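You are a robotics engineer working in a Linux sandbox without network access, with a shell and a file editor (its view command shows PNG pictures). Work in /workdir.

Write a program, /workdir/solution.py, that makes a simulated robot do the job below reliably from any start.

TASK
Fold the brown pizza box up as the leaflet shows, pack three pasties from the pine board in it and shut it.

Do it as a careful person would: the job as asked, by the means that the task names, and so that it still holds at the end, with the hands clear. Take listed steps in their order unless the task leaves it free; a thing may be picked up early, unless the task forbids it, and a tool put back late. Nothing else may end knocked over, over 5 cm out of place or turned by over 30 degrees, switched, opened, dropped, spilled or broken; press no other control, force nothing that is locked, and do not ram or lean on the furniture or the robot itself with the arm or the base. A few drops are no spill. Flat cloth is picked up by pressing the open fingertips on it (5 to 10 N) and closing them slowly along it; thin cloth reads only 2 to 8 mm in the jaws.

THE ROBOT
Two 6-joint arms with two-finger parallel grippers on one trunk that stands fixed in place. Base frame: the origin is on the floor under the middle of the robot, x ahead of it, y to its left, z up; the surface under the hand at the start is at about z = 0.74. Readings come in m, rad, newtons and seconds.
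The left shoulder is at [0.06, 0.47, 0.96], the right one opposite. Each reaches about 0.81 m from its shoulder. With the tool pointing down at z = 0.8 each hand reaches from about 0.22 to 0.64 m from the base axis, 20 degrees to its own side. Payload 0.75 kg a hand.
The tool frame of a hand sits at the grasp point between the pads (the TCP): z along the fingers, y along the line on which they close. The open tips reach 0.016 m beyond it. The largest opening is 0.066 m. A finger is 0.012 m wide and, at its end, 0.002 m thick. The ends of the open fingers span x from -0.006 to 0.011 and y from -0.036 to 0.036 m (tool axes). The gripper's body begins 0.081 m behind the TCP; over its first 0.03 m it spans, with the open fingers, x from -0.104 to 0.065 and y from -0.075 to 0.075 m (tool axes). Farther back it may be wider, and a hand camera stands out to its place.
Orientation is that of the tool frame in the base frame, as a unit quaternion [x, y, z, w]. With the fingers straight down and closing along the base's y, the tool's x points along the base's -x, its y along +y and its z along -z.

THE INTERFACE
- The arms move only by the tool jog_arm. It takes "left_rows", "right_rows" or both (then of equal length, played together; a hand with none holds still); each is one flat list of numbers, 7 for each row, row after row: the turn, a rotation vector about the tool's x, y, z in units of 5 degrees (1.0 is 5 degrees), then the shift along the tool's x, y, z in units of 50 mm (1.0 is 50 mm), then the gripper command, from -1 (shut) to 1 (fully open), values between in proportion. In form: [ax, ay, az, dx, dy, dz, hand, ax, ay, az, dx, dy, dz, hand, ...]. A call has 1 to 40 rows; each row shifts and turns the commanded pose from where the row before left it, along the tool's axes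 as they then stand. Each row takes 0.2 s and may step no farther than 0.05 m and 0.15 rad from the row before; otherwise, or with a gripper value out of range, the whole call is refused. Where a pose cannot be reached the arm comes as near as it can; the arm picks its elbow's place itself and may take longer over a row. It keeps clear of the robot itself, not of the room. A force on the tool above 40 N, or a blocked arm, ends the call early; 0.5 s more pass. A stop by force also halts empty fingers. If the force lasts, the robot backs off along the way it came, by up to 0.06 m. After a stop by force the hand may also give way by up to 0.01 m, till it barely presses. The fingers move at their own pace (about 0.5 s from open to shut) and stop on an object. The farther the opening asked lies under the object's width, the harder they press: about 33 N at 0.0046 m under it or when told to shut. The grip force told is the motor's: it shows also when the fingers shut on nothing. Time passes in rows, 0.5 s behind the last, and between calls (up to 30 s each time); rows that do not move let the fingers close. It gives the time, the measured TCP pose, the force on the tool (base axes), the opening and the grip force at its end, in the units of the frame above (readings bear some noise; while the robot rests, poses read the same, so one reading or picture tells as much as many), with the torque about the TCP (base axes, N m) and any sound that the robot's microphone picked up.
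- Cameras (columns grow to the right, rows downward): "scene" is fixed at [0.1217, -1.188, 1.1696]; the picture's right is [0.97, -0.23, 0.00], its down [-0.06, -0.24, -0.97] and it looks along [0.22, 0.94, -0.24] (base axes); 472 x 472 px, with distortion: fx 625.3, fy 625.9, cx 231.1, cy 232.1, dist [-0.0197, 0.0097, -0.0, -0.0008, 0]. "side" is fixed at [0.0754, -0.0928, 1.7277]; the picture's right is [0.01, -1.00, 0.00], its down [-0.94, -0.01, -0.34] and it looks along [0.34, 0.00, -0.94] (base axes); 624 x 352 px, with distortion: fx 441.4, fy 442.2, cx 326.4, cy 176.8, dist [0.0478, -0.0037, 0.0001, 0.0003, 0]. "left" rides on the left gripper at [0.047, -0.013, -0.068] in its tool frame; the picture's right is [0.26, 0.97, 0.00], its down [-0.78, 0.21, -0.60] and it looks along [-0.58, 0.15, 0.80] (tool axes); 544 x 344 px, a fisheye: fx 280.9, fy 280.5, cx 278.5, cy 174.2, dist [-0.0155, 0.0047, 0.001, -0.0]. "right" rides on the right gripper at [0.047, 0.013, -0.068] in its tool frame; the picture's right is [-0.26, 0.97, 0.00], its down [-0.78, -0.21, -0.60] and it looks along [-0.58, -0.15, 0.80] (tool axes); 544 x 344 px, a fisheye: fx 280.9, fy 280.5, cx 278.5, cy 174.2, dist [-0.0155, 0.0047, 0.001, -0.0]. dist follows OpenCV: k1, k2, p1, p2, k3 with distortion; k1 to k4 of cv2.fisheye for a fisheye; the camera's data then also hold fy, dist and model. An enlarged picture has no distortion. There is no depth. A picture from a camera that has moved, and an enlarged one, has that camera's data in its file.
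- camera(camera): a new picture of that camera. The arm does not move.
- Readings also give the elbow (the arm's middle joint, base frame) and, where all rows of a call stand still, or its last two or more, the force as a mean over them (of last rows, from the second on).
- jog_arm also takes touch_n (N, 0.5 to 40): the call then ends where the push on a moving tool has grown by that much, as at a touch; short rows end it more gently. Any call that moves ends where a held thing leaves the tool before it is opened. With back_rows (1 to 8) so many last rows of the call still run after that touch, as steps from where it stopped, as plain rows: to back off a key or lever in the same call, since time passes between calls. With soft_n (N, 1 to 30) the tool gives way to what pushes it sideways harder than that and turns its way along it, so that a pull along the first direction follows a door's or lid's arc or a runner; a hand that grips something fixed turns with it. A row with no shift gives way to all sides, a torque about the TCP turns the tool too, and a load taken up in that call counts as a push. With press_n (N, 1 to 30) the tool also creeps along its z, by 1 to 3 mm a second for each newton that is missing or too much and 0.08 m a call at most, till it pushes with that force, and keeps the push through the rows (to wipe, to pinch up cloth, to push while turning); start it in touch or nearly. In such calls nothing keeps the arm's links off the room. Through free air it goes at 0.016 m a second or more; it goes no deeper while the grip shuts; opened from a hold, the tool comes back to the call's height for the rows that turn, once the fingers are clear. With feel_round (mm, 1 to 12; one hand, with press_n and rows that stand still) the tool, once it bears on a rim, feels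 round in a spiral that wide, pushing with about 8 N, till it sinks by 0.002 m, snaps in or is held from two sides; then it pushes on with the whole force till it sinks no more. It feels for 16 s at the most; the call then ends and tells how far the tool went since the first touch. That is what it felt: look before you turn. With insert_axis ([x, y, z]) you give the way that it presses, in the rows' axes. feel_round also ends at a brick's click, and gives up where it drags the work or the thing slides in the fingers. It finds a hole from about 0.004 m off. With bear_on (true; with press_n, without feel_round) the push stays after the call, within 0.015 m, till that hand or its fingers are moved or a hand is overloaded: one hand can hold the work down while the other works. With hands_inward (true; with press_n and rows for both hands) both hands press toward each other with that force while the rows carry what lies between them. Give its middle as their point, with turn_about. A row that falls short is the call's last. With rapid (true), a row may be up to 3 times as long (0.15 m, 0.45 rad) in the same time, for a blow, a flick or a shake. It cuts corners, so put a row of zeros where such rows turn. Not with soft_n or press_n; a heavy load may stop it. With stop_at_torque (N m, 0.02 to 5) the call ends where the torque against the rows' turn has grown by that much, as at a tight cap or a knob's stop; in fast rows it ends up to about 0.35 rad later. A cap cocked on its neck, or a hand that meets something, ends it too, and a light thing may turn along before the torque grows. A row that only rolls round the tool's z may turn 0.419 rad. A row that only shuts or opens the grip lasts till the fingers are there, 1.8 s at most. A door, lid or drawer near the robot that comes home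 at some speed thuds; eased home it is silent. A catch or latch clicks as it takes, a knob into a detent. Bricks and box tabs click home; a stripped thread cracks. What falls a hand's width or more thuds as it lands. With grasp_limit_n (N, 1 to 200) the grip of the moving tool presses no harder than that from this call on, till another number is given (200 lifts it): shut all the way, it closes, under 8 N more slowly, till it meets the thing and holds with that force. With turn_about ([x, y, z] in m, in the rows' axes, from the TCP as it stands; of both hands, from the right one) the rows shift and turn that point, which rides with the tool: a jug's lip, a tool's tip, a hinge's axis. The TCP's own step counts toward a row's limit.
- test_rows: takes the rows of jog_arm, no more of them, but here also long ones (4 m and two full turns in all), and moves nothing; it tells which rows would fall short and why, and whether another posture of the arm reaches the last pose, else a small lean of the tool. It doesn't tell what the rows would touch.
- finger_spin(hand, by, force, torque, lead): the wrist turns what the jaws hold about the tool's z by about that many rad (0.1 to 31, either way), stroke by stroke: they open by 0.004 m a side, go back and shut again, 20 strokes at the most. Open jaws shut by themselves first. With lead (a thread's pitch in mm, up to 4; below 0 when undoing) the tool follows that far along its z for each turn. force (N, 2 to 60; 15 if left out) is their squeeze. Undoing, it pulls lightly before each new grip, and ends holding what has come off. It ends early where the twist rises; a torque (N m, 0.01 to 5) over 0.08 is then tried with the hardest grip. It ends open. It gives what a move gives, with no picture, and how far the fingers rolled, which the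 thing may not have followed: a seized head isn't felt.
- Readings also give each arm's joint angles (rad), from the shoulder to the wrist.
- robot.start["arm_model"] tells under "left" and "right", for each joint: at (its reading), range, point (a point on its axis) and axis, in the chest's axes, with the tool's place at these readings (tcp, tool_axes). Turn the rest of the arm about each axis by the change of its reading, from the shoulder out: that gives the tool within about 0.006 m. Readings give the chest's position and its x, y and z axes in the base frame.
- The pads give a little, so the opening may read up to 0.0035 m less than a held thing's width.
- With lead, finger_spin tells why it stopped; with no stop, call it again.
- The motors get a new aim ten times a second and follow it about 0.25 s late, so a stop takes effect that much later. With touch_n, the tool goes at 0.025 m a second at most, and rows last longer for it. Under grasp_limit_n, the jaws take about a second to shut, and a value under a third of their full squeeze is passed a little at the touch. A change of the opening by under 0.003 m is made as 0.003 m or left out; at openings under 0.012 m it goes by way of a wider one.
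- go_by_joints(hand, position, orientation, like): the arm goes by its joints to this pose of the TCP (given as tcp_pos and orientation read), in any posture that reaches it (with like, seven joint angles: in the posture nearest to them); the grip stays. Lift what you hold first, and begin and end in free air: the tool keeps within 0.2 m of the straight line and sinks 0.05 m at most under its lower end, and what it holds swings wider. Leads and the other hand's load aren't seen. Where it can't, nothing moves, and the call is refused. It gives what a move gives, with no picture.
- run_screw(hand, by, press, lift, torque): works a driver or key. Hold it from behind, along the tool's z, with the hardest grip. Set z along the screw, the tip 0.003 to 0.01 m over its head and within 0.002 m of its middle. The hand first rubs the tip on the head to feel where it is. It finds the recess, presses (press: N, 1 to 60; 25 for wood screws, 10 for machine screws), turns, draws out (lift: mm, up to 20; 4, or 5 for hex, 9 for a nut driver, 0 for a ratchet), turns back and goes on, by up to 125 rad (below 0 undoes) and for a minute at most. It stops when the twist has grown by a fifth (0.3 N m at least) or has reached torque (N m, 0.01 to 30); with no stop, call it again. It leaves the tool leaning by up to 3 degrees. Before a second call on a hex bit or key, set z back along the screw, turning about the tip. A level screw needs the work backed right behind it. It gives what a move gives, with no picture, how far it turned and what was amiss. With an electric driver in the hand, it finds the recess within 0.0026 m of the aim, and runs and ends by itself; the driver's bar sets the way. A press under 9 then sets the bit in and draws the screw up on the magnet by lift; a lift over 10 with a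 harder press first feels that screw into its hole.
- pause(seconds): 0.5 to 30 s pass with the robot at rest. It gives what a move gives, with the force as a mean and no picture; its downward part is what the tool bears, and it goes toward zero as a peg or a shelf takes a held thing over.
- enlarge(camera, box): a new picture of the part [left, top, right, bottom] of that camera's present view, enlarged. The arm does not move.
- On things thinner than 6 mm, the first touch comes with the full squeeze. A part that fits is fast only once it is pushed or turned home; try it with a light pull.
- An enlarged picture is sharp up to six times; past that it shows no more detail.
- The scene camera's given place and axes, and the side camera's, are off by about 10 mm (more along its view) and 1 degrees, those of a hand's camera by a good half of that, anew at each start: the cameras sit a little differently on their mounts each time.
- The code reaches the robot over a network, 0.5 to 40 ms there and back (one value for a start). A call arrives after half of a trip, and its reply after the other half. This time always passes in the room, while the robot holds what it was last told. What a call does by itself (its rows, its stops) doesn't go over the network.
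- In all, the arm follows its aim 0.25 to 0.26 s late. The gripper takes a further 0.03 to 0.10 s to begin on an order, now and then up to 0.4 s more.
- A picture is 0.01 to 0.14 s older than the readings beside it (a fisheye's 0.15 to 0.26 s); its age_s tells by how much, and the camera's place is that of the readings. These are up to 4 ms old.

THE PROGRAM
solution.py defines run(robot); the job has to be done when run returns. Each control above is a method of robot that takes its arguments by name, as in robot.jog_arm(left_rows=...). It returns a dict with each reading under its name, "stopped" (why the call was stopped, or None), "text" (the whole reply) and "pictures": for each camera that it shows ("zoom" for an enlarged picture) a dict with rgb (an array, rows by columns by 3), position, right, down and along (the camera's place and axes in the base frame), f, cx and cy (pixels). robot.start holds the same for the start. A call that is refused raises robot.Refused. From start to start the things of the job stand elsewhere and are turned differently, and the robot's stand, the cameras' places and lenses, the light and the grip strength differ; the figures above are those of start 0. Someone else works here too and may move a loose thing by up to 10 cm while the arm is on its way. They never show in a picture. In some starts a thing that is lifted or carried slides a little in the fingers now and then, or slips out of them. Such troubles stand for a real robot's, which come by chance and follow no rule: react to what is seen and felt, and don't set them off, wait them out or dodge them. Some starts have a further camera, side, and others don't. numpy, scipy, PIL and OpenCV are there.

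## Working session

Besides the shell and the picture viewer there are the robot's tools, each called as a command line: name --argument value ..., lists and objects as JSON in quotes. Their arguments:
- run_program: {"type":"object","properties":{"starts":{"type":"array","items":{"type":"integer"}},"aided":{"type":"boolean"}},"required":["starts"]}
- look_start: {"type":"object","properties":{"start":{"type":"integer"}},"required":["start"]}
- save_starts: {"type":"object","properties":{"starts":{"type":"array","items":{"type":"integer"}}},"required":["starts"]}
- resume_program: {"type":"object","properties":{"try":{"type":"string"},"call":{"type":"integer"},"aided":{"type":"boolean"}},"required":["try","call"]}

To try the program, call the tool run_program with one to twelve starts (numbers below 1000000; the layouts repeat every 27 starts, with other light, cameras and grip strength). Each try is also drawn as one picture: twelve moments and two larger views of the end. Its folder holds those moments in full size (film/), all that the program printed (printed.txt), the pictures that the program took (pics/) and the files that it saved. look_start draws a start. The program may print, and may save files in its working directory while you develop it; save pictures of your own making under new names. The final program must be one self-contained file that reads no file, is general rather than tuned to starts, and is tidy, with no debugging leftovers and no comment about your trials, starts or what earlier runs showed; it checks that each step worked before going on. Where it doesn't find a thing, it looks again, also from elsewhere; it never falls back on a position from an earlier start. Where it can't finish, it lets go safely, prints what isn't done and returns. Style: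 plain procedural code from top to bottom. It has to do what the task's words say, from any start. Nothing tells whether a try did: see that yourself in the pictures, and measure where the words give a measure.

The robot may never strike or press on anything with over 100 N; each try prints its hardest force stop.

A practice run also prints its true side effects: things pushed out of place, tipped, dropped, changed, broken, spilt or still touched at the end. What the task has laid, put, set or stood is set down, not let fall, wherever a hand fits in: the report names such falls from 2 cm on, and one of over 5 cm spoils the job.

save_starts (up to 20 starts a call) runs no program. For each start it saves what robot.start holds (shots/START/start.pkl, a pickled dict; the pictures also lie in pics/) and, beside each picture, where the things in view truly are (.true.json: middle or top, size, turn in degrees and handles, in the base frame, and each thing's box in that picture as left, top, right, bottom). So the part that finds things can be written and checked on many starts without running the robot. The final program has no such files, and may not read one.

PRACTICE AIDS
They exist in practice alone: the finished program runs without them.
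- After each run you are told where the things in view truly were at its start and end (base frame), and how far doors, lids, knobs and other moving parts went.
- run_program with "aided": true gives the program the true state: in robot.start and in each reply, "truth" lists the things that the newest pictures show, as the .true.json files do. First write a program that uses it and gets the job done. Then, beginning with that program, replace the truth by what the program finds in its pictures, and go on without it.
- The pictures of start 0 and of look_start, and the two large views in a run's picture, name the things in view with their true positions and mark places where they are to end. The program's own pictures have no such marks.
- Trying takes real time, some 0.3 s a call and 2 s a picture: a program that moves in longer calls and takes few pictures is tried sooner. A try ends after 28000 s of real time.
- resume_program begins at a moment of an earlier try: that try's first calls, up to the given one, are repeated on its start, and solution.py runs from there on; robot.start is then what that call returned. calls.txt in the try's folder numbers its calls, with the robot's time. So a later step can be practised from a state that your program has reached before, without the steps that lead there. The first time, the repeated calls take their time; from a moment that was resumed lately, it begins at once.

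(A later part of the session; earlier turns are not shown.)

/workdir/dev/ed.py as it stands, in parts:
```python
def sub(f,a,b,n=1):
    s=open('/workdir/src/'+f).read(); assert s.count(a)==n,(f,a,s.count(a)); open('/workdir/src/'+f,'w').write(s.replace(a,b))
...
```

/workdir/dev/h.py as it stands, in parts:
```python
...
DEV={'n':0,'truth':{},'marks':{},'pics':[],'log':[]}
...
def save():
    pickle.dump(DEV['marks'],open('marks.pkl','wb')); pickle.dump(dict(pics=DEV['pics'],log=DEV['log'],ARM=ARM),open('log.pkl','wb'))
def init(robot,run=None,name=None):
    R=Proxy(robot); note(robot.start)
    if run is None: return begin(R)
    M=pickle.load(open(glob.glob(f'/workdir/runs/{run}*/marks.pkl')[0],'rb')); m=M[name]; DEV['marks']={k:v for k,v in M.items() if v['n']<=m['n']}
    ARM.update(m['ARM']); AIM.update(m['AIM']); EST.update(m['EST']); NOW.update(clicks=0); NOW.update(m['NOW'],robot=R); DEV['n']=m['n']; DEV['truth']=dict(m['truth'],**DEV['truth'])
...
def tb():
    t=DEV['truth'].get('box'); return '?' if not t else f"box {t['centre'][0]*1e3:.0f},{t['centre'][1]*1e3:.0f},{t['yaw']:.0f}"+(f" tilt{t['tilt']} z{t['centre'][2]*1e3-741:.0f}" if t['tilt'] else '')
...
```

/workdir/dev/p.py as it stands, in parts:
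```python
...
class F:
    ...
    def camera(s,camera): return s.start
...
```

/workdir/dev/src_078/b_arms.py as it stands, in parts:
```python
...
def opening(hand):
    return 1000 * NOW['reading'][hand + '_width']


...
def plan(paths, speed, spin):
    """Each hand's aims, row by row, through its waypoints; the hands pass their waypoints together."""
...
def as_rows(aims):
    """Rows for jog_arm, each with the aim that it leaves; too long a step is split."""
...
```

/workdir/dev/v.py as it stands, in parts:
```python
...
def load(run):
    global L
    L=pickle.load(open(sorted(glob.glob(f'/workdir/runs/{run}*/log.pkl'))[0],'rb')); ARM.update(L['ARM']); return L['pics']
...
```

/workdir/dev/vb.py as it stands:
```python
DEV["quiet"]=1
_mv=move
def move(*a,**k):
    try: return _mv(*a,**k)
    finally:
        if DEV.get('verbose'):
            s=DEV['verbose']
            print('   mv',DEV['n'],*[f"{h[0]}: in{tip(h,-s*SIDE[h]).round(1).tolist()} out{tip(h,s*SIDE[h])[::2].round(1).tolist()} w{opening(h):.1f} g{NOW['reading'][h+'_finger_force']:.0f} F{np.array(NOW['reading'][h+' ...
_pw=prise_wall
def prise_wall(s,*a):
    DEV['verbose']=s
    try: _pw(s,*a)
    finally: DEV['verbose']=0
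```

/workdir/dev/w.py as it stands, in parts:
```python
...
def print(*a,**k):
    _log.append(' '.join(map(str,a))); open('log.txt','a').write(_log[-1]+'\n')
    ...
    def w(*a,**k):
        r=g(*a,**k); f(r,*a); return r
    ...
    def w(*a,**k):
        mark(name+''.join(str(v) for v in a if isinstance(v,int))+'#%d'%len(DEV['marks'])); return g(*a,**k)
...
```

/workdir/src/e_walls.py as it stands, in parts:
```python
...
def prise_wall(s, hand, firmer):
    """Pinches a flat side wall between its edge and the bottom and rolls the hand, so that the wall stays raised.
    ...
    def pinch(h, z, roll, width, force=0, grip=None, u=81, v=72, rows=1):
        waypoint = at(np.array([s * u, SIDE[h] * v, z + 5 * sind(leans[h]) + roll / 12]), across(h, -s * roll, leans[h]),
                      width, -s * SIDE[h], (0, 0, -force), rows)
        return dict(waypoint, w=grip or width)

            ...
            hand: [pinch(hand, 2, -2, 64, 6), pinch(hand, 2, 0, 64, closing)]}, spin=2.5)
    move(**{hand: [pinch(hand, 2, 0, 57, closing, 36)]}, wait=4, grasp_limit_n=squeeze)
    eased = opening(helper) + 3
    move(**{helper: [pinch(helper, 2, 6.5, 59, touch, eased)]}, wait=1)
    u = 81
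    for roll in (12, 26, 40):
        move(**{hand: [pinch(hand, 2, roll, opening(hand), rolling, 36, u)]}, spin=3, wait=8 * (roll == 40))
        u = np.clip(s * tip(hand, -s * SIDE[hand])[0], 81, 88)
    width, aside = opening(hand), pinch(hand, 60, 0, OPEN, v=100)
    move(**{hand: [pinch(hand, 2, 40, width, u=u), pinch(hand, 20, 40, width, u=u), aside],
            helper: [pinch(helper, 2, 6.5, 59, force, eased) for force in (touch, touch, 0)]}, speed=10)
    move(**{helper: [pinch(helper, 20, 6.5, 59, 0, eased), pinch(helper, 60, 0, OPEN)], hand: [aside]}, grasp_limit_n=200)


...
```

```bash
cd /workdir && cat src/d_start.py src/f_front.py src/g_lid.py
```

```text
# ---------------------------------------------------------------- finding and placing the blank

def mirror_pose(hand, x, y, z, r, width=OPEN):
    """A waypoint in the room, y being counted toward the hand's own side."""
    return at(np.array([x, SIDE[hand] * y, z]), r, width, frame=ROOM)


def survey():
    """Looks at the blank from several postures, which also tells how the arms differ from their readings."""
    expect('x', 400)
    expect('y', 0)
    for x, y, z in ((330, 160, 230), (420, 150, 270), (330, 280, 270)):
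        move(**{h: [mirror_pose(h, x, y, z, lengthwise(h, 0, 10))] for h in HANDS}, wait=2, trim=True)
        if any(look(snapshot(hand), (220, range(-60, 61, 4))) for hand in HANDS):
            break
    else:
        raise Trouble('the blank was not found')
    look(snapshot('right'))
    for x, y, z, tilt, lean in ((400, 200, 170, 0, 0), (350, 170, 110, -30, 10),
                                (430, 170, 100, 25, 20), (390, 170, 70, 0, 10)):
        move(**{h: [mirror_pose(h, x, y, z, across(h, tilt, lean))] for h in HANDS}, wait=2, trim=True)
        for hand in HANDS:
            look(snapshot(hand))


def together(*waypoints):
    """Turns a list of {hand: waypoint} into each hand's list of waypoints."""
    return {hand: [w[hand] for w in waypoints] for hand in waypoints[0]}


def loosen(shift=10, yaw=4):
    """The box has been handled, so it may have moved."""
    for name, spread in (('x', shift), ('y', shift), ('yaw', yaw)):
        expect(name, spread=spread)


def misplaced(x, y, shift, yaw):
    return np.hypot(known('x') - x, known('y') - y) > shift or abs(known('yaw')) > yaw


def stroke(step, force):
    """Presses a fingertip of each hand on the blank and moves both by this step in x, y and yaw.

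    The left hand leans away from the robot where it can, or its soft joints would dig the finger in.
    """
    spots = {'left': np.array([0, 230, 0]), 'right': np.array([0, -60, 0])}
    here = np.array([known('x'), known('y'), known('yaw')])
    start, end = [(rz(p[2]), np.array([*p[:2], TABLE])) for p in (here, here + step)]
    ways = {h: end[0] @ spot + end[1] - start[0] @ spot - start[1] for h, spot in spots.items()}
    reach = max((axes @ spots['left'] + origin)[0] for axes, origin in (start, end))
    turns = {'left': across('left', np.interp(reach, (440, 560), (18, 0)), 0), 'right': across('right')}

    def tips(z, frame, push=0, drag=0, rows=1):
        return {h: dict(at(spot + [0, 0, z], turns[h], 0, frame=frame, rows=rows),
                        F=push * (drag * ways[h] / max(np.linalg.norm(ways[h]), 10) - [0, 0, 1]))
                for h, spot in spots.items()}

    move(**together(tips(70, start), tips(20, start)), wait=1, trim=True)
    move(**together(tips(3, start), tips(3, start, force, rows=2), tips(3, start, force, 0.6),
                    tips(3, end, force, 0.6)), speed=8, spin=2, wait=1)
    move(**together(tips(3, end), tips(25, end)), speed=15)


def slide_blank(x, y):
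    """Slides the flat blank, stroke by stroke, till it lies square to the robot at x, y."""
    for strokes in range(12):
        if not misplaced(x, y, 8, 2.5):
            return
        step = np.array([x - known('x'), y - known('y'), -known('yaw')])
        step *= min(1.25, 100 / (np.hypot(*step[:2]) + 4 * abs(step[2])))
        attempt(stroke, step, 7 if strokes < 5 or strokes % 2 else 11)
        move(**{h: [mirror_pose(h, x, 170 + SIDE[h] * y, 130, across(h, 0, 5))] for h in HANDS}, wait=2, trim=True)
        for name, change, spread in zip(('x', 'y', 'yaw'), 0.75 * step, (20, 20, 8)):
            expect(name, known(name) + change, spread)
        if not judge([snapshot(hand) for hand in HANDS[::-1]], (), 0, (120, known('yaw') + np.arange(-24, 25, 4))):
            inspect()
    raise Trouble('the blank does not slide')


# ---------------------------------------------------------------- the front wall

def front_finger(finger, v, z, lean, width, push=(0, 0)):
    """Both hands' waypoints: a right fingertip (-1 outer, 1 inner) at work, the left hand holding the box against it."""
    return {'right': at(np.array([-35, v, z]), lengthwise('right', 0, lean), width, finger, (0, *push)),
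            'left': on_wall('left', -1, force=(0, -0.6 * push[0], -14))}


def lift_front():
    """Tips the box by its near wall, slips a finger under the front edge and sweeps the front wall up."""
    def hook(v, z, push=(0, 0)):
        return front_finger(-1, v, z, 35, OPEN, push)

    move(left=[on_wall('left', -1, z, 44) for z in (90, 65)],
         right=[hook(-214, z)['right'] for z in (90, 45)], wait=1, trim=True)
    hold_wall('left', -1, 0)
    move(left=[on_wall('left', -1, 34, pitch=6)], right=[hook(-214, 5)['right']], speed=8, spin=2, wait=1)
    move(right=[hook(-182, 5)['right']], speed=8)
    move(left=[on_wall('left', -1), on_wall('left', -1, force=(0, 0, -14), rows=2)], speed=4, spin=2)
    move(**together(hook(-160, 7, (2, 0)), hook(-138, 12, (2, 0)), hook(-125, 25, (3, 2)), hook(-112, 36, (4, 1)),
                    hook(-103, 38, (4, 0))), speed=6, wait=12)
    move(**together(hook(-125, 30), hook(-160, 35), hook(-200, 45), hook(-235, 60)), speed=12)


def roll_front():
    """Rolls the inner wall over the ears with one finger, while the other one keeps the front wall up."""
    if known('rim') < 25:
        path = [(1, -200, 54, 25, 24), (1, -160, 54, 25, 24), (1, -130, 62, 25, 30, (2, 0)), (1, -115, 72, 25, 40, (2, 0)),
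                (1, -100, 78, 27, 50, (2, 0)), (1, -80, 73, 30, 54, (3, -2)), (1, -72, 64, 30, 52, (2, -3))]
    else:
        path = [(-1, -200, 30, 45, 60), (-1, -170, 22, 45, 60), (-1, -125, 25, 45, 60, (2, 0)),
                (-1, -100, 30, 42, 56, (3, 0))]
    path += [(1, -62, 55, 27, 44, (2, -4)), (1, -61, 42, 20, 42, (1, -4)), (1, -65, 31, 10, 36, (0, -3)),
             (1, -70, 24, 2, 30, (0, -1))]
    move(**together(*[front_finger(*step) for step in path[:2]]), speed=15)
    move(**together(*[front_finger(*step) for step in path[2:]]), speed=6, spin=3)


def lock_front():
    """Pinches the doubled wall and rocks the hand: one way drags the tabs over the bottom, the other into their slots."""
    def pinch(z, width, lean, grip=None, rows=1):
        waypoint = at(np.array([-35, -98, z]), lengthwise('right', 0, lean), width, -1, rows=rows)
        return dict(waypoint, w=width if grip is None else grip)

    move(right=[pinch(22, 35, -5), pinch(14, 33, -5), pinch(5, 31, -5)], speed=4, wait=1)
    move(right=[pinch(6, 26, -5, 0, 2)], wait=6)
    clicks = NOW['clicks']
    for _ in range(5):
        for lean in (2, 9, 1, -7):
            move(right=[pinch(7, opening('right'), lean, 0)], spin=2, wait=3)
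        if NOW['clicks'] > clicks:
            break
    move(right=[pinch(7, 9, -2, 0), dict(pinch(7, 9, -2), w=36, rows=3), dict(pinch(90, 9, 0), w=36)], speed=15)


def press_rim():
    """Presses on top of the front wall, which clicks the tabs into their slots."""
    def finger(z, force=0, rows=1):
        return at(np.array([0, -90, z]), across('right', 0, 0), 0, 0, (0, 0, -force), rows)

    move(right=[finger(90), finger(62)], wait=1, trim=True)
    move(right=[finger(52), finger(51, 24, 6)], speed=5, wait=2)
    move(right=[finger(52), finger(90)])


def close_front():
    if known('front') < 25:
        lift_front()
    else:
        move(left=[on_wall('left', -1, z, 44) for z in (90, 65)],
             right=[front_finger(1, -200, 90, 25, 24)['right']], wait=1, trim=True)
        hold_wall('left', -1)
    roll_front()
    lock_front()
    release_wall('left', -1)


def fold_front():
    locked, sprung = dict(front=90, rim=90, inner=90), dict(front=52, rim=52, inner=60)
    unrolled = [dict(front=50, rim=50, inner=30), dict(front=48, rim=2, inner=2), dict(front=0, rim=0, inner=0)]
    for _ in range(4):
        shift_box(400, 20)
        attempt(close_front)
        inspect(locked, sprung, *unrolled, spread=4)
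        if known('front') > 80:
            attempt(press_rim)
            inspect(locked, sprung, spread=1)
            if known('front') > 80 and NOW['clicks'] > 0:
                return
    raise Trouble('the front wall does not lock')


# ---------------------------------------------------------------- the lid, its wings and its flap

def raise_lid():
    """Tips the box by its near wall, slips a finger under the flap and leads the lid up till the back wall stands."""
    def hook(v, z, lean=35):
        return at(np.array([0, v, z]), lengthwise('left', 0, lean), OPEN, 1)

    def behind(angle):
        return hook(96.5 + 222 * cosd(angle), 222 * sind(angle), np.clip(90 - angle, 0, 35))

    move(right=[on_wall('right', -1, z, 44) for z in (90, 65)], left=[hook(388, z) for z in (110, 60)], wait=1, trim=True)
    hold_wall('right', -1, 0)
    move(right=[on_wall('right', -1, 36, pitch=8)], left=[hook(388, 5)], speed=8, spin=2, wait=1)
    move(left=[hook(350, 5)], speed=8)
    move(right=[on_wall('right', -1), on_wall('right', -1, force=(0, 0, -14), rows=2)], speed=4, spin=2)
    move(left=[behind(angle) for angle in (10, 30, 50, 70, 85, 97)], speed=15, wait=40)
    move(left=[behind(angle) for angle in (85, 70, 55, 45)] + [hook(330, 235)], speed=15)
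    release_wall('right', -1)


def wing_name(s):
    return wall_name(s) + ' wing'


def on_panel(name, angles, point, width, finger=0, r=np.eye(3), force=(0, 0, 0), rows=1):
    """A waypoint for the left hand, pointing down the lid, at a panel's point as it stands at these crease angles."""
    x = EST['x'].copy()
    for crease, angle in angles.items():
        x[SLOT[crease]] = angle
    return at(np.array(point, float), r @ lengthwise('left', 0, 90), width, finger, force, rows, panel_frames(x)[name])


def on_bottom(z, force=0, sideways=0, rows=1):
    """A waypoint for the right hand that presses the box onto the table."""
    return at(np.array([0, 40, z]), lengthwise('right', 0, 25), 0, 0, (sideways, 0, -force), rows)


def roll_wing(s):
    """Pinches a wing at its upper end and rolls the hand about the crease."""
    name, start = wing_name(s), known(wing_name(s))

    def pinch(angle, width, back_off=0, rows=1):
        point = [s * (113 + back_off * sind(15)), 288 + back_off * cosd(15), 1.5]
        angles = {name: angle, 'back': known('back') + (angle - start) / 10}
        return on_panel(name, angles, point, width, r=rz(-s * 15), rows=rows)

    move(left=[pinch(start, OPEN, 110), pinch(start, OPEN, 60)], right=[on_bottom(110), on_bottom(20)], wait=1, trim=True)
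    move(left=[pinch(start, OPEN)], right=[on_bottom(2), on_bottom(2, 15, rows=2)], speed=12)
    move(left=[pinch(start, 0, rows=3)], wait=2)
    check_grip('left', f'the {name}')
    move(left=[pinch(angle, 0) for angle in np.linspace(start, 130, 8)], speed=8, wait=8)
    check_grip('left', f'the {name}')
    move(left=[pinch(angle, 0) for angle in (110, 95, 80)] + [pinch(80, 30, rows=3), pinch(80, 30, 110)], speed=15)
    move(right=[on_bottom(2), on_bottom(110)])


def squeeze_wing(s):
    """Slides the jaws over the lid's edge from the side, which lays the wing over, and squeezes it onto the lid."""
    def fork(u, width, behind, v=290, push=0, rows=1):
        return {'left': on_panel('lid', {}, [s * u, v, -behind], width, 1, force=(-s * push, 0, 0), rows=rows),
                'right': on_bottom(2, 22, s * push)}

    move(left=[fork(128, 44, 14, v)['left'] for v in (400, 350)], right=[on_bottom(110), on_bottom(20)], wait=1, trim=True)
    move(left=[fork(128, 44, 14)['left']], right=[on_bottom(2), on_bottom(2, 22, rows=2)], speed=12)
    move(**together(fork(108, 44, 14, push=1), fork(95, 44, 13, push=4), fork(82, 42, 11, push=4), fork(70, 32, 5, push=3),
                    fork(64, 20, 0, push=2), fork(64, 0, 0, rows=3)), speed=4, wait=10)
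    check_grip('left', f'the {wing_name(s)}', 2)
    move(**together(fork(64, 40, 5, rows=3), fork(95, OPEN, 9), fork(110, OPEN, 9, 400)), speed=15)
    move(right=[on_bottom(2), on_bottom(110)])


def bend_flap():
    """Pinches the flap and turns the hand about its crease."""
    start = known('flap')

    def pinch(angle, width, back_off=0, rows=1):
        return on_panel('flap', {'flap': angle}, [0, 346 + back_off, 1.5], width, rows=rows)

    move(left=[pinch(start, OPEN, 80), pinch(start, OPEN, 40)], right=[on_bottom(110), on_bottom(20)], wait=1, trim=True)
    move(left=[pinch(start, OPEN)], right=[on_bottom(2), on_bottom(2, 15, rows=2)], speed=12)
    move(left=[pinch(start, 0, rows=3)], wait=2)
    check_grip('left', 'the flap')
    move(left=[pinch(angle, 0) for angle in np.linspace(start, 118, 7)], speed=8, wait=12)
    check_grip('left', 'the flap')
    move(left=[pinch(angle, 0) for angle in (100, 80, 65)] + [pinch(65, 30, rows=3), pinch(65, 30, 70)], speed=15)
    move(right=[on_bottom(2), on_bottom(110)])


def fold_back():
    for _ in range(3):
        shift_box(400, 20)
        attempt(raise_lid)
        expect('back', 36, 10)
        inspect({'back': 36}, {'back': 0})
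        if known('back') > 18:
            return
    raise Trouble('the lid does not stay raised')


def fold_on_lid(name, angle, step, *args):
    """Repeats a step, which checks its own grip, till it has run through and left a crease at about this angle."""
    for _ in range(3):
        shift_box(400, 20)
        done, before = attempt(step, *args), known(name)
        expect('back', known('back'), 5)
        expect('lid', known('lid'), 1)
        inspect(*[{name: a} for a in ([angle] if done else [before, (before + angle) / 2])], spread=6 if done else 15)
        if done:
            return
    raise Trouble(f'the {name} does not fold')


def fold_wings_and_flap():
    for step, angle in ((roll_wing, 74), (squeeze_wing, 94)):
        for s in (-1, 1):
            fold_on_lid(wing_name(s), angle, step, s)
    fold_on_lid('flap', 63, bend_flap)
```

```bash
cd /workdir && grep -n -B3 -A6 '!!' runs/085_start232/log.txt | head -60; cat dev/an.py dev/ears.py dev/fr.py
```

```text
10-     est 33  [(242, 4), (181, 4)]
11-   slid 33 box 437,19,-2 est 439.2,20.8,-2.1 []
12-[prise_wall-1#2: call 33, 40 s]
13:  !! 43 stopped in row 7 (left hand): the force on the tool passed its limit at 40 N (the readings are from after the stop); the commanded pose is now the measured one
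14-prise_wall: stopped in row 7 (left hand): the force on the tool passed its limit at 40 N (the readings are from after the stop); the commanded pose is now the measured one
15-   true ne=22 box 445,11,-3 est 447.0,13.3,-3.1
16-     est 52  near=20 [(192, 7), (238, 2), (190, 7), (238, 2)]
17-   true ne=22 box 433,23,0 est 434.9,24.8,-0.3
18-     est 58  [(242, 3), (176, 3)]
19-   slid 58 box 433,23,0 est 434.9,24.8,-0.3 []
--
53-[close_front#12: call 148, 267 s]
54-   grip the near side wall 2.3
55-[lock_front#13: call 158, 301 s]
56:  !! 164 heard: click, click
57-   true fr=90 ri=80 in=99 ne=89 nfe=90 nbe=82 fa=89 ffe=90 fbe=80 box 408,25,1 est 412.8,26.3,1.6
58-     est 169  front=90 inner=90 rim=90 [(174, 9), (216, 11), (226, 14), (155, 87), (96, 61), (203, 14), (111, 37), (315, 24), (148, 9), (152, 75)]
59-[press_rim#14: call 169, 322 s]
60-   true fr=89 ri=90 in=89 ne=89 nfe=90 nbe=82 fa=89 ffe=90 fbe=80 box 408,25,1 est 412.6,25.7,1.6
61-     est 175  front=90 inner=90 rim=90 [(171, 12), (221, 20), (116, 18), (204, 16)]
62-[fold_back#15: call 175, 331 s]
# anomalies only: an.py run
import sys,re,glob,collections
for d in sorted(glob.glob(f'/workdir/runs/{sys.argv[1]}*'),key=lambda d:int(d.split('start')[-1])):
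    t=open(d+'/log.txt').read(); marks=re.findall(r'\[(\S+)#\d+: call',t); c=collections.Counter(marks)
    print('==',d.split('/')[-1],'repeats',{k:v for k,v in c.items() if v>(3 if k=='carry_pasty' else 1)})
    cur=''; lows=[]
    for l in t.split('\n'):
        m=re.match(r'\[(\S+): call (\d+)',l)
        if m: cur=m[1]
        elif l.startswith('  !!'):
            if 'click' not in l and not ('left the tool' in l and cur.startswith('close_front')): print('  ',cur,l[4:110])
        elif l.startswith('     est'):
            if 'FAILED' in l: print('  ',cur,l.replace(', ',',')[5:150])
        elif l.startswith('   true'):
            m=re.search(r'box (-?\d+),(-?\d+),(-?\d+).* est (\S+),(\S+),(\S+)',l)
            if m:
                v=list(map(float,m.groups())); lows.append((max(abs(v[0]-v[3]),abs(v[1]-v[4])),cur))
        elif l and not l.startswith(('   felt','   grip','   under','   sees','   slid','[(','The box is f')): print('  ',cur,l[:150])
    ears=[m[1] for m in re.finditer(r'sweep_ear.*\n(?:.*\n)*?   true (.*) box',t)][-1:]
    print('   max err %.0f at %s;'%max(lows),ears,[l for l in t.split('\n') if l.startswith('   true')][-1][8:50])
import sys,re,glob
for d in [d for r in sys.argv[1:] for d in sorted(glob.glob(f'/workdir/runs/{r}*/log.txt'))]:
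    t=open(d).read(); i=t.find('[raise_lid')
    if i<0: continue
    f=lambda l:' '.join(re.findall(r'\b(?:ba|li|nbe|fbe)=\S+',l))
    a=[l for l in t[:i].split('\n') if l.startswith('   true')]; b=[l for l in t[i:].split('\n') if l.startswith('   true')]
    print(d.split('/')[-2],f(a[-1]) if a else '','->',f(b[0]) if b else '','| est',re.findall(r'(?:near|far) back ear=(\d+)',t[:i])[-2:])
# largest force reading per step: fr.py runs...
import sys,pickle,glob,os,re,collections,numpy as np
S=collections.defaultdict(list)
for d in [d for r in sys.argv[1:] for d in sorted(glob.glob(f'/workdir/runs/{r}*'))]:
    if not os.path.exists(d+'/marks.pkl'): continue
    M=sorted((m['n'],int(k.split('#')[1]) if '#' in k else 999,k.split('#')[0]) for k,m in pickle.load(open(d+'/marks.pkl','rb')).items()); L=pickle.load(open(d+'/log.pkl','rb'))
    for e in L['log']:
        m=[m for m in M if m[0]<e['n']][-1]
        for h in ('left','right'): S[re.sub(r'(wall-?1)\d+',r'\1',m[2]),e['n']-m[0],h].append(np.linalg.norm(e['r'][h+'_force']))
for k,v in S.items():
    if max(v)>30 : print(k,len(v),np.sort(v).round().astype(int).tolist()[::-1][:9],'median',round(np.median(v)))
```

```bash
cd /workdir && cat > solution.py <<'EOF'
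exec(open('/workdir/dev/h.py').read()); exec(open('/workdir/dev/w.py').read())
DEV['quiet']=1
import inspect as _i
_mv=move
def move(*a,**k):
    if DEV['n']==42:
        paths={h:k.pop(h) for h in HANDS if h in k}
        rows=as_rows(plan(paths,k.get('speed',30),7))
        n=len(rows['left'])
        for i in range(n):
            r=NOW['reading']=NOW['robot'].jog_arm(**{h+'_rows':rows[h][i][0] for h in HANDS})
            print('row',i+1,*[f"{h[0]} {tip(h).round(1).tolist()} F{np.array(r[h+'_force']).round().astype(int).tolist()} el{(1000*np.array(r[h+'_elbow'])).round().tolist()}" for h in HANDS],DEV['truth'].get('near'),tb())
            if i in(3,5,6,7): NOW['robot'].camera(camera='scene'); NOW['robot'].enlarge(camera='scene',box=[170,170,370,370])
            if r['stopped']: break
        raise SystemError
    r=_mv(*a,**k)
    print('mv',DEV['n'],*[f"{h[0]} {tip(h).round(1).tolist()} F{np.array(NOW['reading'][h+'_force']).round().astype(int).tolist()}" for h in HANDS])
    return r
@guarded
def run(robot):
    init(robot,'085_start232','prise_wall-1#2')
    prise_wall(-1,'right',0)
EOF
```

```text
(no output)
```

resume_program --try "085_start232" --call 33 --aided true

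```text
start 232: the program ran to its end; ended at 66 s after 26 calls; force stops 0; side effects: oven box is still touched; picture: runs/086_start232/film.png
truly, at the start (base frame, m): brown pizza box middle [0.376, 0.008, 0.741], turned -22.0 degrees; pasty middle [0.373, -0.308, 0.764], turned -85.0 degrees; brown pizza box inside top [0.377, 0.01, 0.743], turned -22.0 degrees; pasty middle [0.533, -0.311, 0.764], turned -88.0 degrees; pasty middle [0.453, -0.31, 0.764], turned -96.0 degrees; brown pizza box left side middle [0.269, 0.052, 0.741], turned to 0.0 degrees (shut 90.0, open 0.0); brown pizza box left front ear middle [0.223, -0.062, 0.741], turned to -0.0 degrees (shut 90.0, open 0.0); brown pizza box front wall middle [0.331, -0.104, 0.741], turned to -0.0 degrees (shut 90.0, open 0.0); brown pizza box wall top middle [0.32, -0.129, 0.741], turned to -0.0 degrees (shut 90.0, open 0.0); brown pizza box inner wall middle [0.31, -0.154, 0.741], turned to 0.0 degrees (shut 90.0, open 0.0); brown pizza box left back ear middle [0.314, 0.163, 0.741], turned to 0.0 degrees (shut 90.0, open 0.0); brown pizza box back wall middle [0.421, 0.12, 0.741], turned to -0.0 degrees (shut 90.0, open 0.0); brown pizza box right side middle [0.483, -0.035, 0.741], turned to 0.0 degrees (shut 90.0, open 0.0); brown pizza box right front ear middle [0.437, -0.149, 0.741], turned to -0.0 degrees (shut 90.0, open 0.0); pine board middle [0.453, -0.31, 0.746], turned -91.0 degrees; brown pizza box right back ear middle [0.528, 0.076, 0.741], turned to 0.0 degrees (shut 90.0, open 0.0)
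truly, at the end (base frame, m): brown pizza box middle [0.442, 0.012, 0.741], turned -3.0 degrees; pasty middle [0.373, -0.308, 0.764], turned -85.0 degrees; brown pizza box inside top [0.442, 0.013, 0.743], turned -3.0 degrees; pasty middle [0.533, -0.311, 0.764], turned -88.0 degrees; pasty middle [0.453, -0.31, 0.764], turned -96.0 degrees; brown pizza box left back ear middle [0.335, 0.137, 0.751], turned to 0.5 degrees (shut 90.0, open 0.0); brown pizza box left front ear middle [0.323, -0.105, 0.75], turned to -0.3 degrees (shut 90.0, open 0.0); brown pizza box left side middle [0.329, 0.017, 0.75], turned to 21.9 degrees (shut 90.0, open 0.0); brown pizza box back wall middle [0.448, 0.132, 0.742], turned to 0.1 degrees (shut 90.0, open 0.0); brown pizza box front wall middle [0.436, -0.109, 0.742], turned to 0.3 degrees (shut 90.0, open 0.0); brown pizza box wall top middle [0.435, -0.136, 0.742], turned to 0.1 degrees (shut 90.0, open 0.0); brown pizza box inner wall middle [0.434, -0.163, 0.742], turned to 0.0 degrees (shut 90.0, open 0.0); brown pizza box left lid wing middle [0.348, 0.256, 0.742], turned to 0.5 degrees (shut 90.0, open 0.0); brown pizza box lid middle [0.454, 0.248, 0.742], turned to -0.1 degrees (shut 90.0, open 0.0); brown pizza box right back ear middle [0.564, 0.126, 0.742], turned to 0.4 degrees (shut 90.0, open 0.0); brown pizza box right side middle [0.558, 0.006, 0.742], turned to 0.3 degrees (shut 90.0, open 0.0)
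truly, parts that move: brown pizza box left side turns from 90 (shut) to 0 (open) degrees: 0 at the start, 0 to 49.3 on the way, 21.9 at the end; brown pizza box left front ear turns from 90 (shut) to 0 (open) degrees: -0 at the start, -0.3 to -0 on the way, -0.3 at the end; brown pizza box front wall turns from 90 (shut) to 0 (open) degrees: -0 at the start, -0 to 0.4 on the way, 0.3 at the end; brown pizza box wall top turns from 90 (shut) to 0 (open) degrees: -0 at the start, -0 to 0.1 on the way, 0.1 at the end; brown pizza box inner wall turns from 90 (shut) to 0 (open) degrees: 0 at the start, 0 to 0 on the way, 0 at the end; brown pizza box left back ear turns from 90 (shut) to 0 (open) degrees: 0 at the start, 0 to 5.8 on the way, 0.5 at the end; brown pizza box back wall turns from 90 (shut) to 0 (open) degrees: -0 at the start, -0 to 7.3 on the way, 0.1 at the end; brown pizza box right side turns from 90 (shut) to 0 (open) degrees: 0 at the start, 0 to 0.4 on the way, 0.3 at the end
```

```bash
cd /workdir && cat runs/086_start232/log.txt | cut -c1-220; ls runs/086_start232/pics
```

```text
[prise_wall-10#3: call 33, 40 s]
mv 34 l [-115.5, 75.7, 22.1] F[1, -1, 3] r [-114.1, -76.0, 14.8] F[1, 1, 2]
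mv 35 l [-113.9, 74.2, 3.6] F[-7, 9, 24] r [-112.7, -74.5, 2.8] F[-3, -6, 16]
mv 36 l [-112.4, 73.7, 3.9] F[-10, 10, 25] r [-112.6, -74.6, 2.7] F[-3, -9, 17]
mv 37 l [-110.2, 73.7, 7.8] F[-9, 9, 22] r [-112.2, -74.5, 3.5] F[-5, -6, 17]
mv 38 l [-110.0, 73.7, 7.9] F[-9, 8, 23] r [-107.7, -74.8, 3.1] F[-5, -6, 18]
mv 39 l [-109.7, 73.8, 7.9] F[-9, 9, 21] r [-107.4, -74.9, 3.2] F[-5, -8, 20]
mv 40 l [-109.3, 73.8, 7.9] F[-8, 8, 21] r [-110.1, -74.4, 8.6] F[-8, -10, 19]
mv 41 l [-108.8, 73.3, 7.7] F[-9, 8, 21] r [-109.1, -74.5, 13.7] F[-7, -10, 18]
mv 42 l [-108.1, 73.4, 7.9] F[-8, 8, 21] r [-105.1, -74.4, 17.9] F[-9, -10, 21]
row 1 l [-107.9, 73.3, 8.0] F[-7, 8, 20] el[216.0, 312.0, 1171.0] r [-104.2, -72.8, 17.7] F[-8, -9, 4] el[269.0, -284.0, 1083.0] 21.9 box 440,15,-3
row 2 l [-107.6, 73.2, 8.2] F[-8, 8, 25] el[216.0, 312.0, 1171.0] r [-104.3, -72.8, 20.6] F[9, 6, -8] el[268.0, -284.0, 1085.0] 21.9 box 440,16,-2 tilt1 z2
row 3 l [-107.3, 73.1, 9.0] F[-8, 10, 26] el[216.0, 313.0, 1171.0] r [-104.3, -72.5, 30.5] F[8, 8, -9] el[266.0, -286.0, 1092.0] 21.9 box 441,16,-3 tilt4 z8
row 4 l [-106.9, 72.9, 9.7] F[-8, 8, 25] el[215.0, 313.0, 1171.0] r [-108.8, -72.6, 37.6] F[8, 10, -8] el[250.0, -290.0, 1118.0] 21.9 box 440,15,-3 tilt7 z12
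row 5 l [-106.7, 71.3, 7.9] F[-6, 5, 15] el[216.0, 312.0, 1170.0] r [-105.9, -79.1, 45.4] F[6, 5, -4] el[236.0, -298.0, 1141.0] 21.9 box 441,13,-3
row 6 l [-106.2, 70.9, 8.1] F[-2, 3, 14] el[216.0, 312.0, 1170.0] r [-109.9, -84.1, 48.2] F[6, 5, -3] el[219.0, -304.0, 1161.0] 21.9 box 442,12,-3
row 7 l [-106.0, 70.5, 8.2] F[-2, 2, 13] el[216.0, 312.0, 1170.0] r [-110.2, -89.8, 52.7] F[6, 6, -4] el[204.0, -311.0, 1177.0] 21.9 box 442,12,-3
row 8 l [-106.0, 70.5, 8.2] F[-5, 4, 9] el[216.0, 312.0, 1170.0] r [-112.2, -94.0, 55.6] F[5, 5, -4] el[189.0, -316.0, 1191.0] 21.9 box 442,12,-3
row 9 l [-106.0, 69.9, 8.6] F[-1, 0, 7] el[217.0, 312.0, 1170.0] r [-113.7, -97.9, 59.5] F[6, 5, -3] el[174.0, -322.0, 1202.0] 21.9 box 442,12,-3
call last):
  File "<string>", line 36, in run
  File "solution.py", line 22, in run
    prise_wall(-1,'right',0)
    ~~~~~~~~~~^^^^^^^^^^^^^^
  File "<string>", line 15, in w
  File "/workdir/src/e_walls.py", line 82, in prise_wall
    move(**{hand: [pinch(hand, 2, 40, width, u=u), pinch(hand, 20, 40, width, u=u), aside],
    ~~~~^^^^^^^^^^^^^^^^^^^^^^^^^^^^^^^^^^^^^^^^^^^^^^^^^^^^^^^^^^^^^^^^^^^^^^^^^^^^^^^^^^^
            helper: [pinch(helper, 2, 6.5, 59, force, eased) for force in (touch, touch, 0)]}, speed=10)
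            ^^^^^^^^^^^^^^^^^^^^^^^^^^^^^^^^^^^^^^^^^^^^^^^^^^^^^^^^^^^^^^^^^^^^^^^^^^^^^^^^^^^^^^^^^^^^
  File "solution.py", line 15, in move
    raise SystemError
SystemError

[end: call 59, 66 s]
040_left.json
040_left.png
057_scene.json
057_scene.png
058_zoom.json
058_zoom.png
061_scene.json
061_scene.png
062_zoom.json
062_zoom.png
064_scene.json
064_scene.png
065_zoom.json
065_zoom.png
067_scene.json
067_scene.png
068_zoom.json
068_zoom.png
```

```bash
cd /workdir && python -c "
from PIL import Image
ims=[Image.open(f'runs/086_start232/pics/{n}_zoom.png').convert('RGB').resize((500,500)) for n in ('058','062','065','068')]
m=Image.new('RGB',(1000,1000))
for i,im in enumerate(ims): m.paste(im,((i%2)*500,(i//2)*500))
m.save('t.png')"; python - <<'EOF'
import pickle,numpy as np
L=pickle.load(open('/workdir/runs/085_start232/log.pkl','rb'))
for e in L['log']:
    if 41<=e['n']<=45:
        r=e['r']; print(e['n'],r['time_s'],r['stopped'],*[(h,np.round(1000*np.array(r[h+'_tcp_pos'])).tolist(),r[h+'_force'],r[h+'_width'],r[h+'_elbow']) for h in ('left','right')],e['truth']['box'].get('tilt'),sep='\n   ')
EOF
```

```text
41
   52.7
   None
   ('left', [334.0, 100.0, 766.0], [-7.3, 9.2, 21.3], 0.0575, [0.216, 0.3131, 1.1711])
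   ('right', [329.0, -53.0, 767.0], [-9.5, -10.0, 17.5], 0.0443, [0.2393, -0.285, 1.1249])
   0
42
   55.8
   None
   ('left', [335.0, 100.0, 766.0], [-7.4, 7.7, 21.5], 0.0577, [0.216, 0.3131, 1.1711])
   ('right', [335.0, -53.0, 768.0], [-8.4, -10.2, 20.8], 0.0441, [0.265, -0.2832, 1.0879])
   0
43
   57.6
   stopped in row 7 (left hand): the force on the tool passed its limit at 40 N (the readings are from after the stop); the commanded pose is now the measured one
   ('left', [336.0, 98.0, 766.0], [-1.4, 0.6, 3.6], 0.0588, [0.216, 0.3119, 1.1708])
   ('right', [326.0, -54.0, 794.0], [-6.3, -5.4, 2.0], 0.0582, [0.2422, -0.291, 1.1293])
   0
44
   58.7
   None
   ('left', [337.0, 95.0, 766.0], [-5.4, 4.9, 10.9], 0.0648, [0.216, 0.312, 1.1698])
   ('right', [327.0, -54.0, 794.0], [-6.4, -5.1, 1.5], 0.0582, [0.2422, -0.291, 1.1293])
   0
45
   60.1
   None
   ('left', [344.0, 115.0, 805.0], [4.2, -4.8, -2.6], 0.0658, [0.2039, 0.3359, 1.194])
   ('right', [327.0, -54.0, 794.0], [-5.5, -4.3, 1.1], 0.0582, [0.2422, -0.291, 1.1293])
   0
```

View /workdir/t.png

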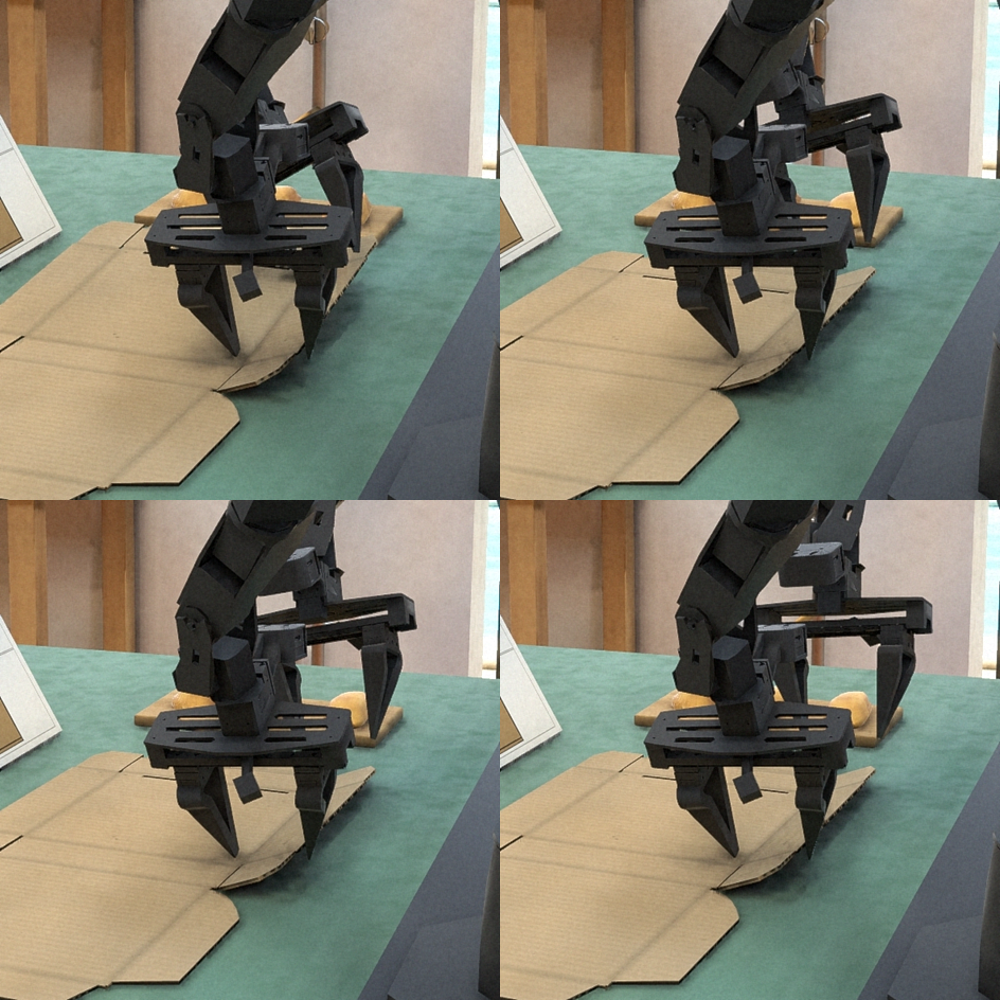

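```bash
cd /workdir && cat dev/ed.py && python - <<'EOF'
import sys; sys.path.insert(0,'dev')
from ed import *
sub('src/e_walls.py','''    width, aside = opening(hand), pinch(hand, 60, 0, OPEN, v=100)
    move(**{hand: [pinch(hand, 2, 40, width, u=u), pinch(hand, 20, 40, width, u=u), aside],''',
'''    width, aside = min(opening(hand) + 12, OPEN), pinch(hand, 60, 0, OPEN, v=100)
    move(**{hand: [pinch(hand, 2, 40, width, u=u, rows=3), pinch(hand, 20, 40, width, u=u), aside],''')
EOF
cat > solution.py <<'EOF'
exec(open('/workdir/dev/h.py').read()); exec(open('/workdir/dev/w.py').read()); exec(open('/workdir/dev/vb.py').read())
@guarded
def run(robot):
    init(robot,'085_start232','prise_wall-1#2')
    prise_wall(-1,'right',0)
EOF
```

```text
def sub(f,a,b,n=1):
    s=open('/workdir/src/'+f).read(); assert s.count(a)==n,(f,a,s.count(a)); open('/workdir/src/'+f,'w').write(s.replace(a,b))
def cut(f,a,b,new):
    s=open('/workdir/src/'+f).read(); i=s.index(a); j=s.index(b,i) if b else len(s); open('/workdir/src/'+f,'w').write(s[:i]+new+s[j:]); return s[i:j]Traceback (most recent call last):
  File "<stdin>", line 3, in <module>
  File "/workdir/dev/ed.py", line 2, in sub
    s=open('/workdir/src/'+f).read(); assert s.count(a)==n,(f,a,s.count(a)); open('/workdir/src/'+f,'w').write(s.replace(a,b))
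      ~~~~^^^^^^^^^^^^^^^^^^^
FileNotFoundError: [Errno 2] No such file or directory: '/workdir/src/src/e_walls.py'
```

```bash
cd /workdir && python - <<'EOF'
import sys; sys.path.insert(0,'dev')
from ed import *
sub('e_walls.py','''    width, aside = opening(hand), pinch(hand, 60, 0, OPEN, v=100)
    move(**{hand: [pinch(hand, 2, 40, width, u=u), pinch(hand, 20, 40, width, u=u), aside],''',
'''    width, aside = min(opening(hand) + 12, OPEN), pinch(hand, 60, 0, OPEN, v=100)
    move(**{hand: [pinch(hand, 2, 40, width, u=u, rows=3), pinch(hand, 20, 40, width, u=u), aside],''')
EOF
```

```text
(no output)
```

resume_program --try "085_start232" --call 33 --aided true

```text
start 232: the program ran to its end; ended at 60 s after 11 calls; force stops 0; side effects: none; picture: runs/087_start232/film.png
truly, at the start (base frame, m): brown pizza box middle [0.376, 0.008, 0.741], turned -22.0 degrees; pasty middle [0.373, -0.308, 0.764], turned -85.0 degrees; brown pizza box inside top [0.377, 0.01, 0.743], turned -22.0 degrees; pasty middle [0.533, -0.311, 0.764], turned -88.0 degrees; pasty middle [0.453, -0.31, 0.764], turned -96.0 degrees; brown pizza box left side middle [0.269, 0.052, 0.741], turned to 0.0 degrees (shut 90.0, open 0.0); brown pizza box left front ear middle [0.223, -0.062, 0.741], turned to -0.0 degrees (shut 90.0, open 0.0); brown pizza box front wall middle [0.331, -0.104, 0.741], turned to -0.0 degrees (shut 90.0, open 0.0); brown pizza box wall top middle [0.32, -0.129, 0.741], turned to -0.0 degrees (shut 90.0, open 0.0); brown pizza box inner wall middle [0.31, -0.154, 0.741], turned to 0.0 degrees (shut 90.0, open 0.0); brown pizza box left back ear middle [0.314, 0.163, 0.741], turned to 0.0 degrees (shut 90.0, open 0.0);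 brown pizza box back wall middle [0.421, 0.12, 0.741], turned to -0.0 degrees (shut 90.0, open 0.0); brown pizza box right side middle [0.483, -0.035, 0.741], turned to 0.0 degrees (shut 90.0, open 0.0); brown pizza box right front ear middle [0.437, -0.149, 0.741], turned to -0.0 degrees (shut 90.0, open 0.0); pine board middle [0.453, -0.31, 0.746], turned -91.0 degrees; brown pizza box right back ear middle [0.528, 0.076, 0.741], turned to 0.0 degrees (shut 90.0, open 0.0)
truly, at the end (base frame, m): brown pizza box middle [0.442, 0.014, 0.741], turned -3.0 degrees; pasty middle [0.373, -0.308, 0.764], turned -85.0 degrees; brown pizza box inside top [0.442, 0.016, 0.743], turned -3.0 degrees; pasty middle [0.533, -0.311, 0.764], turned -88.0 degrees; pasty middle [0.453, -0.31, 0.764], turned -96.0 degrees; brown pizza box left front ear middle [0.323, -0.103, 0.75], turned to -0.2 degrees (shut 90.0, open 0.0); brown pizza box left back ear middle [0.334, 0.14, 0.751], turned to 0.9 degrees (shut 90.0, open 0.0); brown pizza box left side middle [0.328, 0.02, 0.751], turned to 21.9 degrees (shut 90.0, open 0.0); brown pizza box front wall middle [0.436, -0.106, 0.742], turned to 0.2 degrees (shut 90.0, open 0.0); brown pizza box back wall middle [0.447, 0.135, 0.742], turned to 0.1 degrees (shut 90.0, open 0.0); brown pizza box wall top middle [0.435, -0.134, 0.742], turned to 0.1 degrees (shut 90.0, open 0.0); brown pizza box inner wall middle [0.434, -0.16, 0.742], turned to 0.1 degrees (shut 90.0, open 0.0); brown pizza box left lid wing middle [0.347, 0.258, 0.742], turned to 0.5 degrees (shut 90.0, open 0.0); brown pizza box lid middle [0.452, 0.251, 0.742], turned to -0.1 degrees (shut 90.0, open 0.0); brown pizza box right back ear middle [0.562, 0.129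, 0.742], turned to 0.6 degrees (shut 90.0, open 0.0); brown pizza box right front ear middle [0.552, -0.113, 0.742], turned to 0.0 degrees (shut 90.0, open 0.0)
truly, parts that move: brown pizza box left side turns from 90 (shut) to 0 (open) degrees: 0 at the start, 0 to 48.9 on the way, 21.9 at the end; brown pizza box left front ear turns from 90 (shut) to 0 (open) degrees: -0 at the start, -0.2 to -0 on the way, -0.2 at the end; brown pizza box front wall turns from 90 (shut) to 0 (open) degrees: -0 at the start, -0 to 0.2 on the way, 0.2 at the end; brown pizza box wall top turns from 90 (shut) to 0 (open) degrees: -0 at the start, -0 to 0.1 on the way, 0.1 at the end; brown pizza box inner wall turns from 90 (shut) to 0 (open) degrees: 0 at the start, 0 to 0.1 on the way, 0.1 at the end; brown pizza box left back ear turns from 90 (shut) to 0 (open) degrees: 0 at the start, 0 to 0.9 on the way, 0.9 at the end; brown pizza box back wall turns from 90 (shut) to 0 (open) degrees: -0 at the start, -0 to 0.3 on the way, 0.1 at the end; brown pizza box right side turns from 90 (shut) to 0 (open) degrees: 0 at the start, 0 to 0.2 on the way, 0.2 at the end
```

```bash
cd /workdir && cat runs/087_start232/log.txt | cut -c1-200 | tail -5; for r in 05 06 07; do python dev/ears.py $r; done | cut -c1-120
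```

```text
   mv 41 l: in[-81.0, 74.3, 4.7] out[-138.0, 11.2] w57.4 g0 F[-8, 7, 21] r: in[-90.7, -73.8, 4.2] out[-130.8, 22.5] w44.2 g12 F[-8, -7, 17] 35.3 box 438,18,-2
   mv 42 l: in[-80.2, 74.6, 4.8] out[-137.5, 11.1] w57.6 g0 F[-6, 6, 21] r: in[-89.5, -74.2, 4.3] out[-124.2, 31.4] w44.1 g12 F[-9, -10, 20] 48.9 box 439,18,-2
   mv 43 l: in[-77.3, 71.6, 5.4] out[-135.6, 11.6] w58.7 g0 F[-3, 4, 7] r: in[-80.9, -97.6, 60.2] out[-146.9, 60.2] w66.0 g0 F[5, 6, -3] 21.9 box 442,15,-3
   mv 44 l: in[-76.7, 71.4, 59.4] out[-142.7, 59.6] w66.0 g0 F[4, -5, -3] r: in[-80.9, -98.3, 60.1] out[-146.9, 60.1] w66.0 g0 F[5, 5, -4] 21.9 box 442,14,-3
[end: call 44, 60 s]
059_start0 nbe=83.4 fbe=83.9 -> nbe=84.7 fbe=84.5 | est ['82', '82']
062_start1 nbe=83 fbe=81 -> ba=8 li=41 nbe=83 fbe=81 | est ['82', '82']
062_start2 nbe=82 fbe=82 -> ba=22 li=25 nbe=82 fbe=83 | est ['82', '82']
062_start4 nbe=86 fbe=85 -> ba=37 nbe=86 fbe=85 | est ['82', '81']
062_start5 nbe=82 fbe=84 -> ba=37 li=2 nbe=84 fbe=84 | est ['82', '82']
065_start1 nbe=89 fbe=84 -> ba=37 nbe=89 fbe=85 | est ['89', '89']
065_start5 nbe=88 fbe=87 -> ba=36 nbe=89 fbe=87 | est ['89', '89']
065_start6 nbe=88 fbe=87 -> ba=37 nbe=88 fbe=87 | est ['89', '89']
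065_start7 nbe=88 fbe=87 -> ba=37 nbe=89 fbe=88 | est ['89', '89']
067_start10 nbe=88 fbe=87 -> ba=37 nbe=88 fbe=87 | est ['89', '88']
067_start11 nbe=89 fbe=88 -> ba=37 nbe=89 fbe=89 | est ['89', '89']
067_start13 nbe=89 fbe=88 -> ba=36 nbe=89 fbe=88 | est ['89', '89']
067_start14 nbe=88 fbe=84 -> ba=36 nbe=88 fbe=84 | est ['89', '89']
067_start15 nbe=87 fbe=89 -> ba=36 nbe=87 fbe=89 | est ['89', '89']
067_start16 nbe=88 fbe=88 -> ba=37 nbe=88 fbe=88 | est ['89', '89']
067_start17 nbe=88 fbe=88 -> ba=36 nbe=88 fbe=88 | est ['89', '88']
067_start18 nbe=88 fbe=88 -> ba=36 nbe=88 fbe=88 | est ['89', '89']
074_start1 nbe=89 fbe=85 -> ba=37 nbe=89 fbe=86 | est ['89', '89']
074_start127 nbe=85 fbe=87 -> ba=36 nbe=85 fbe=87 | est ['89', '89']
074_start22 nbe=88 fbe=88 -> ba=37 nbe=88 fbe=88 | est ['89', '89']
074_start23 nbe=88 fbe=89 -> ba=37 nbe=89 fbe=89 | est ['89', '89']
```

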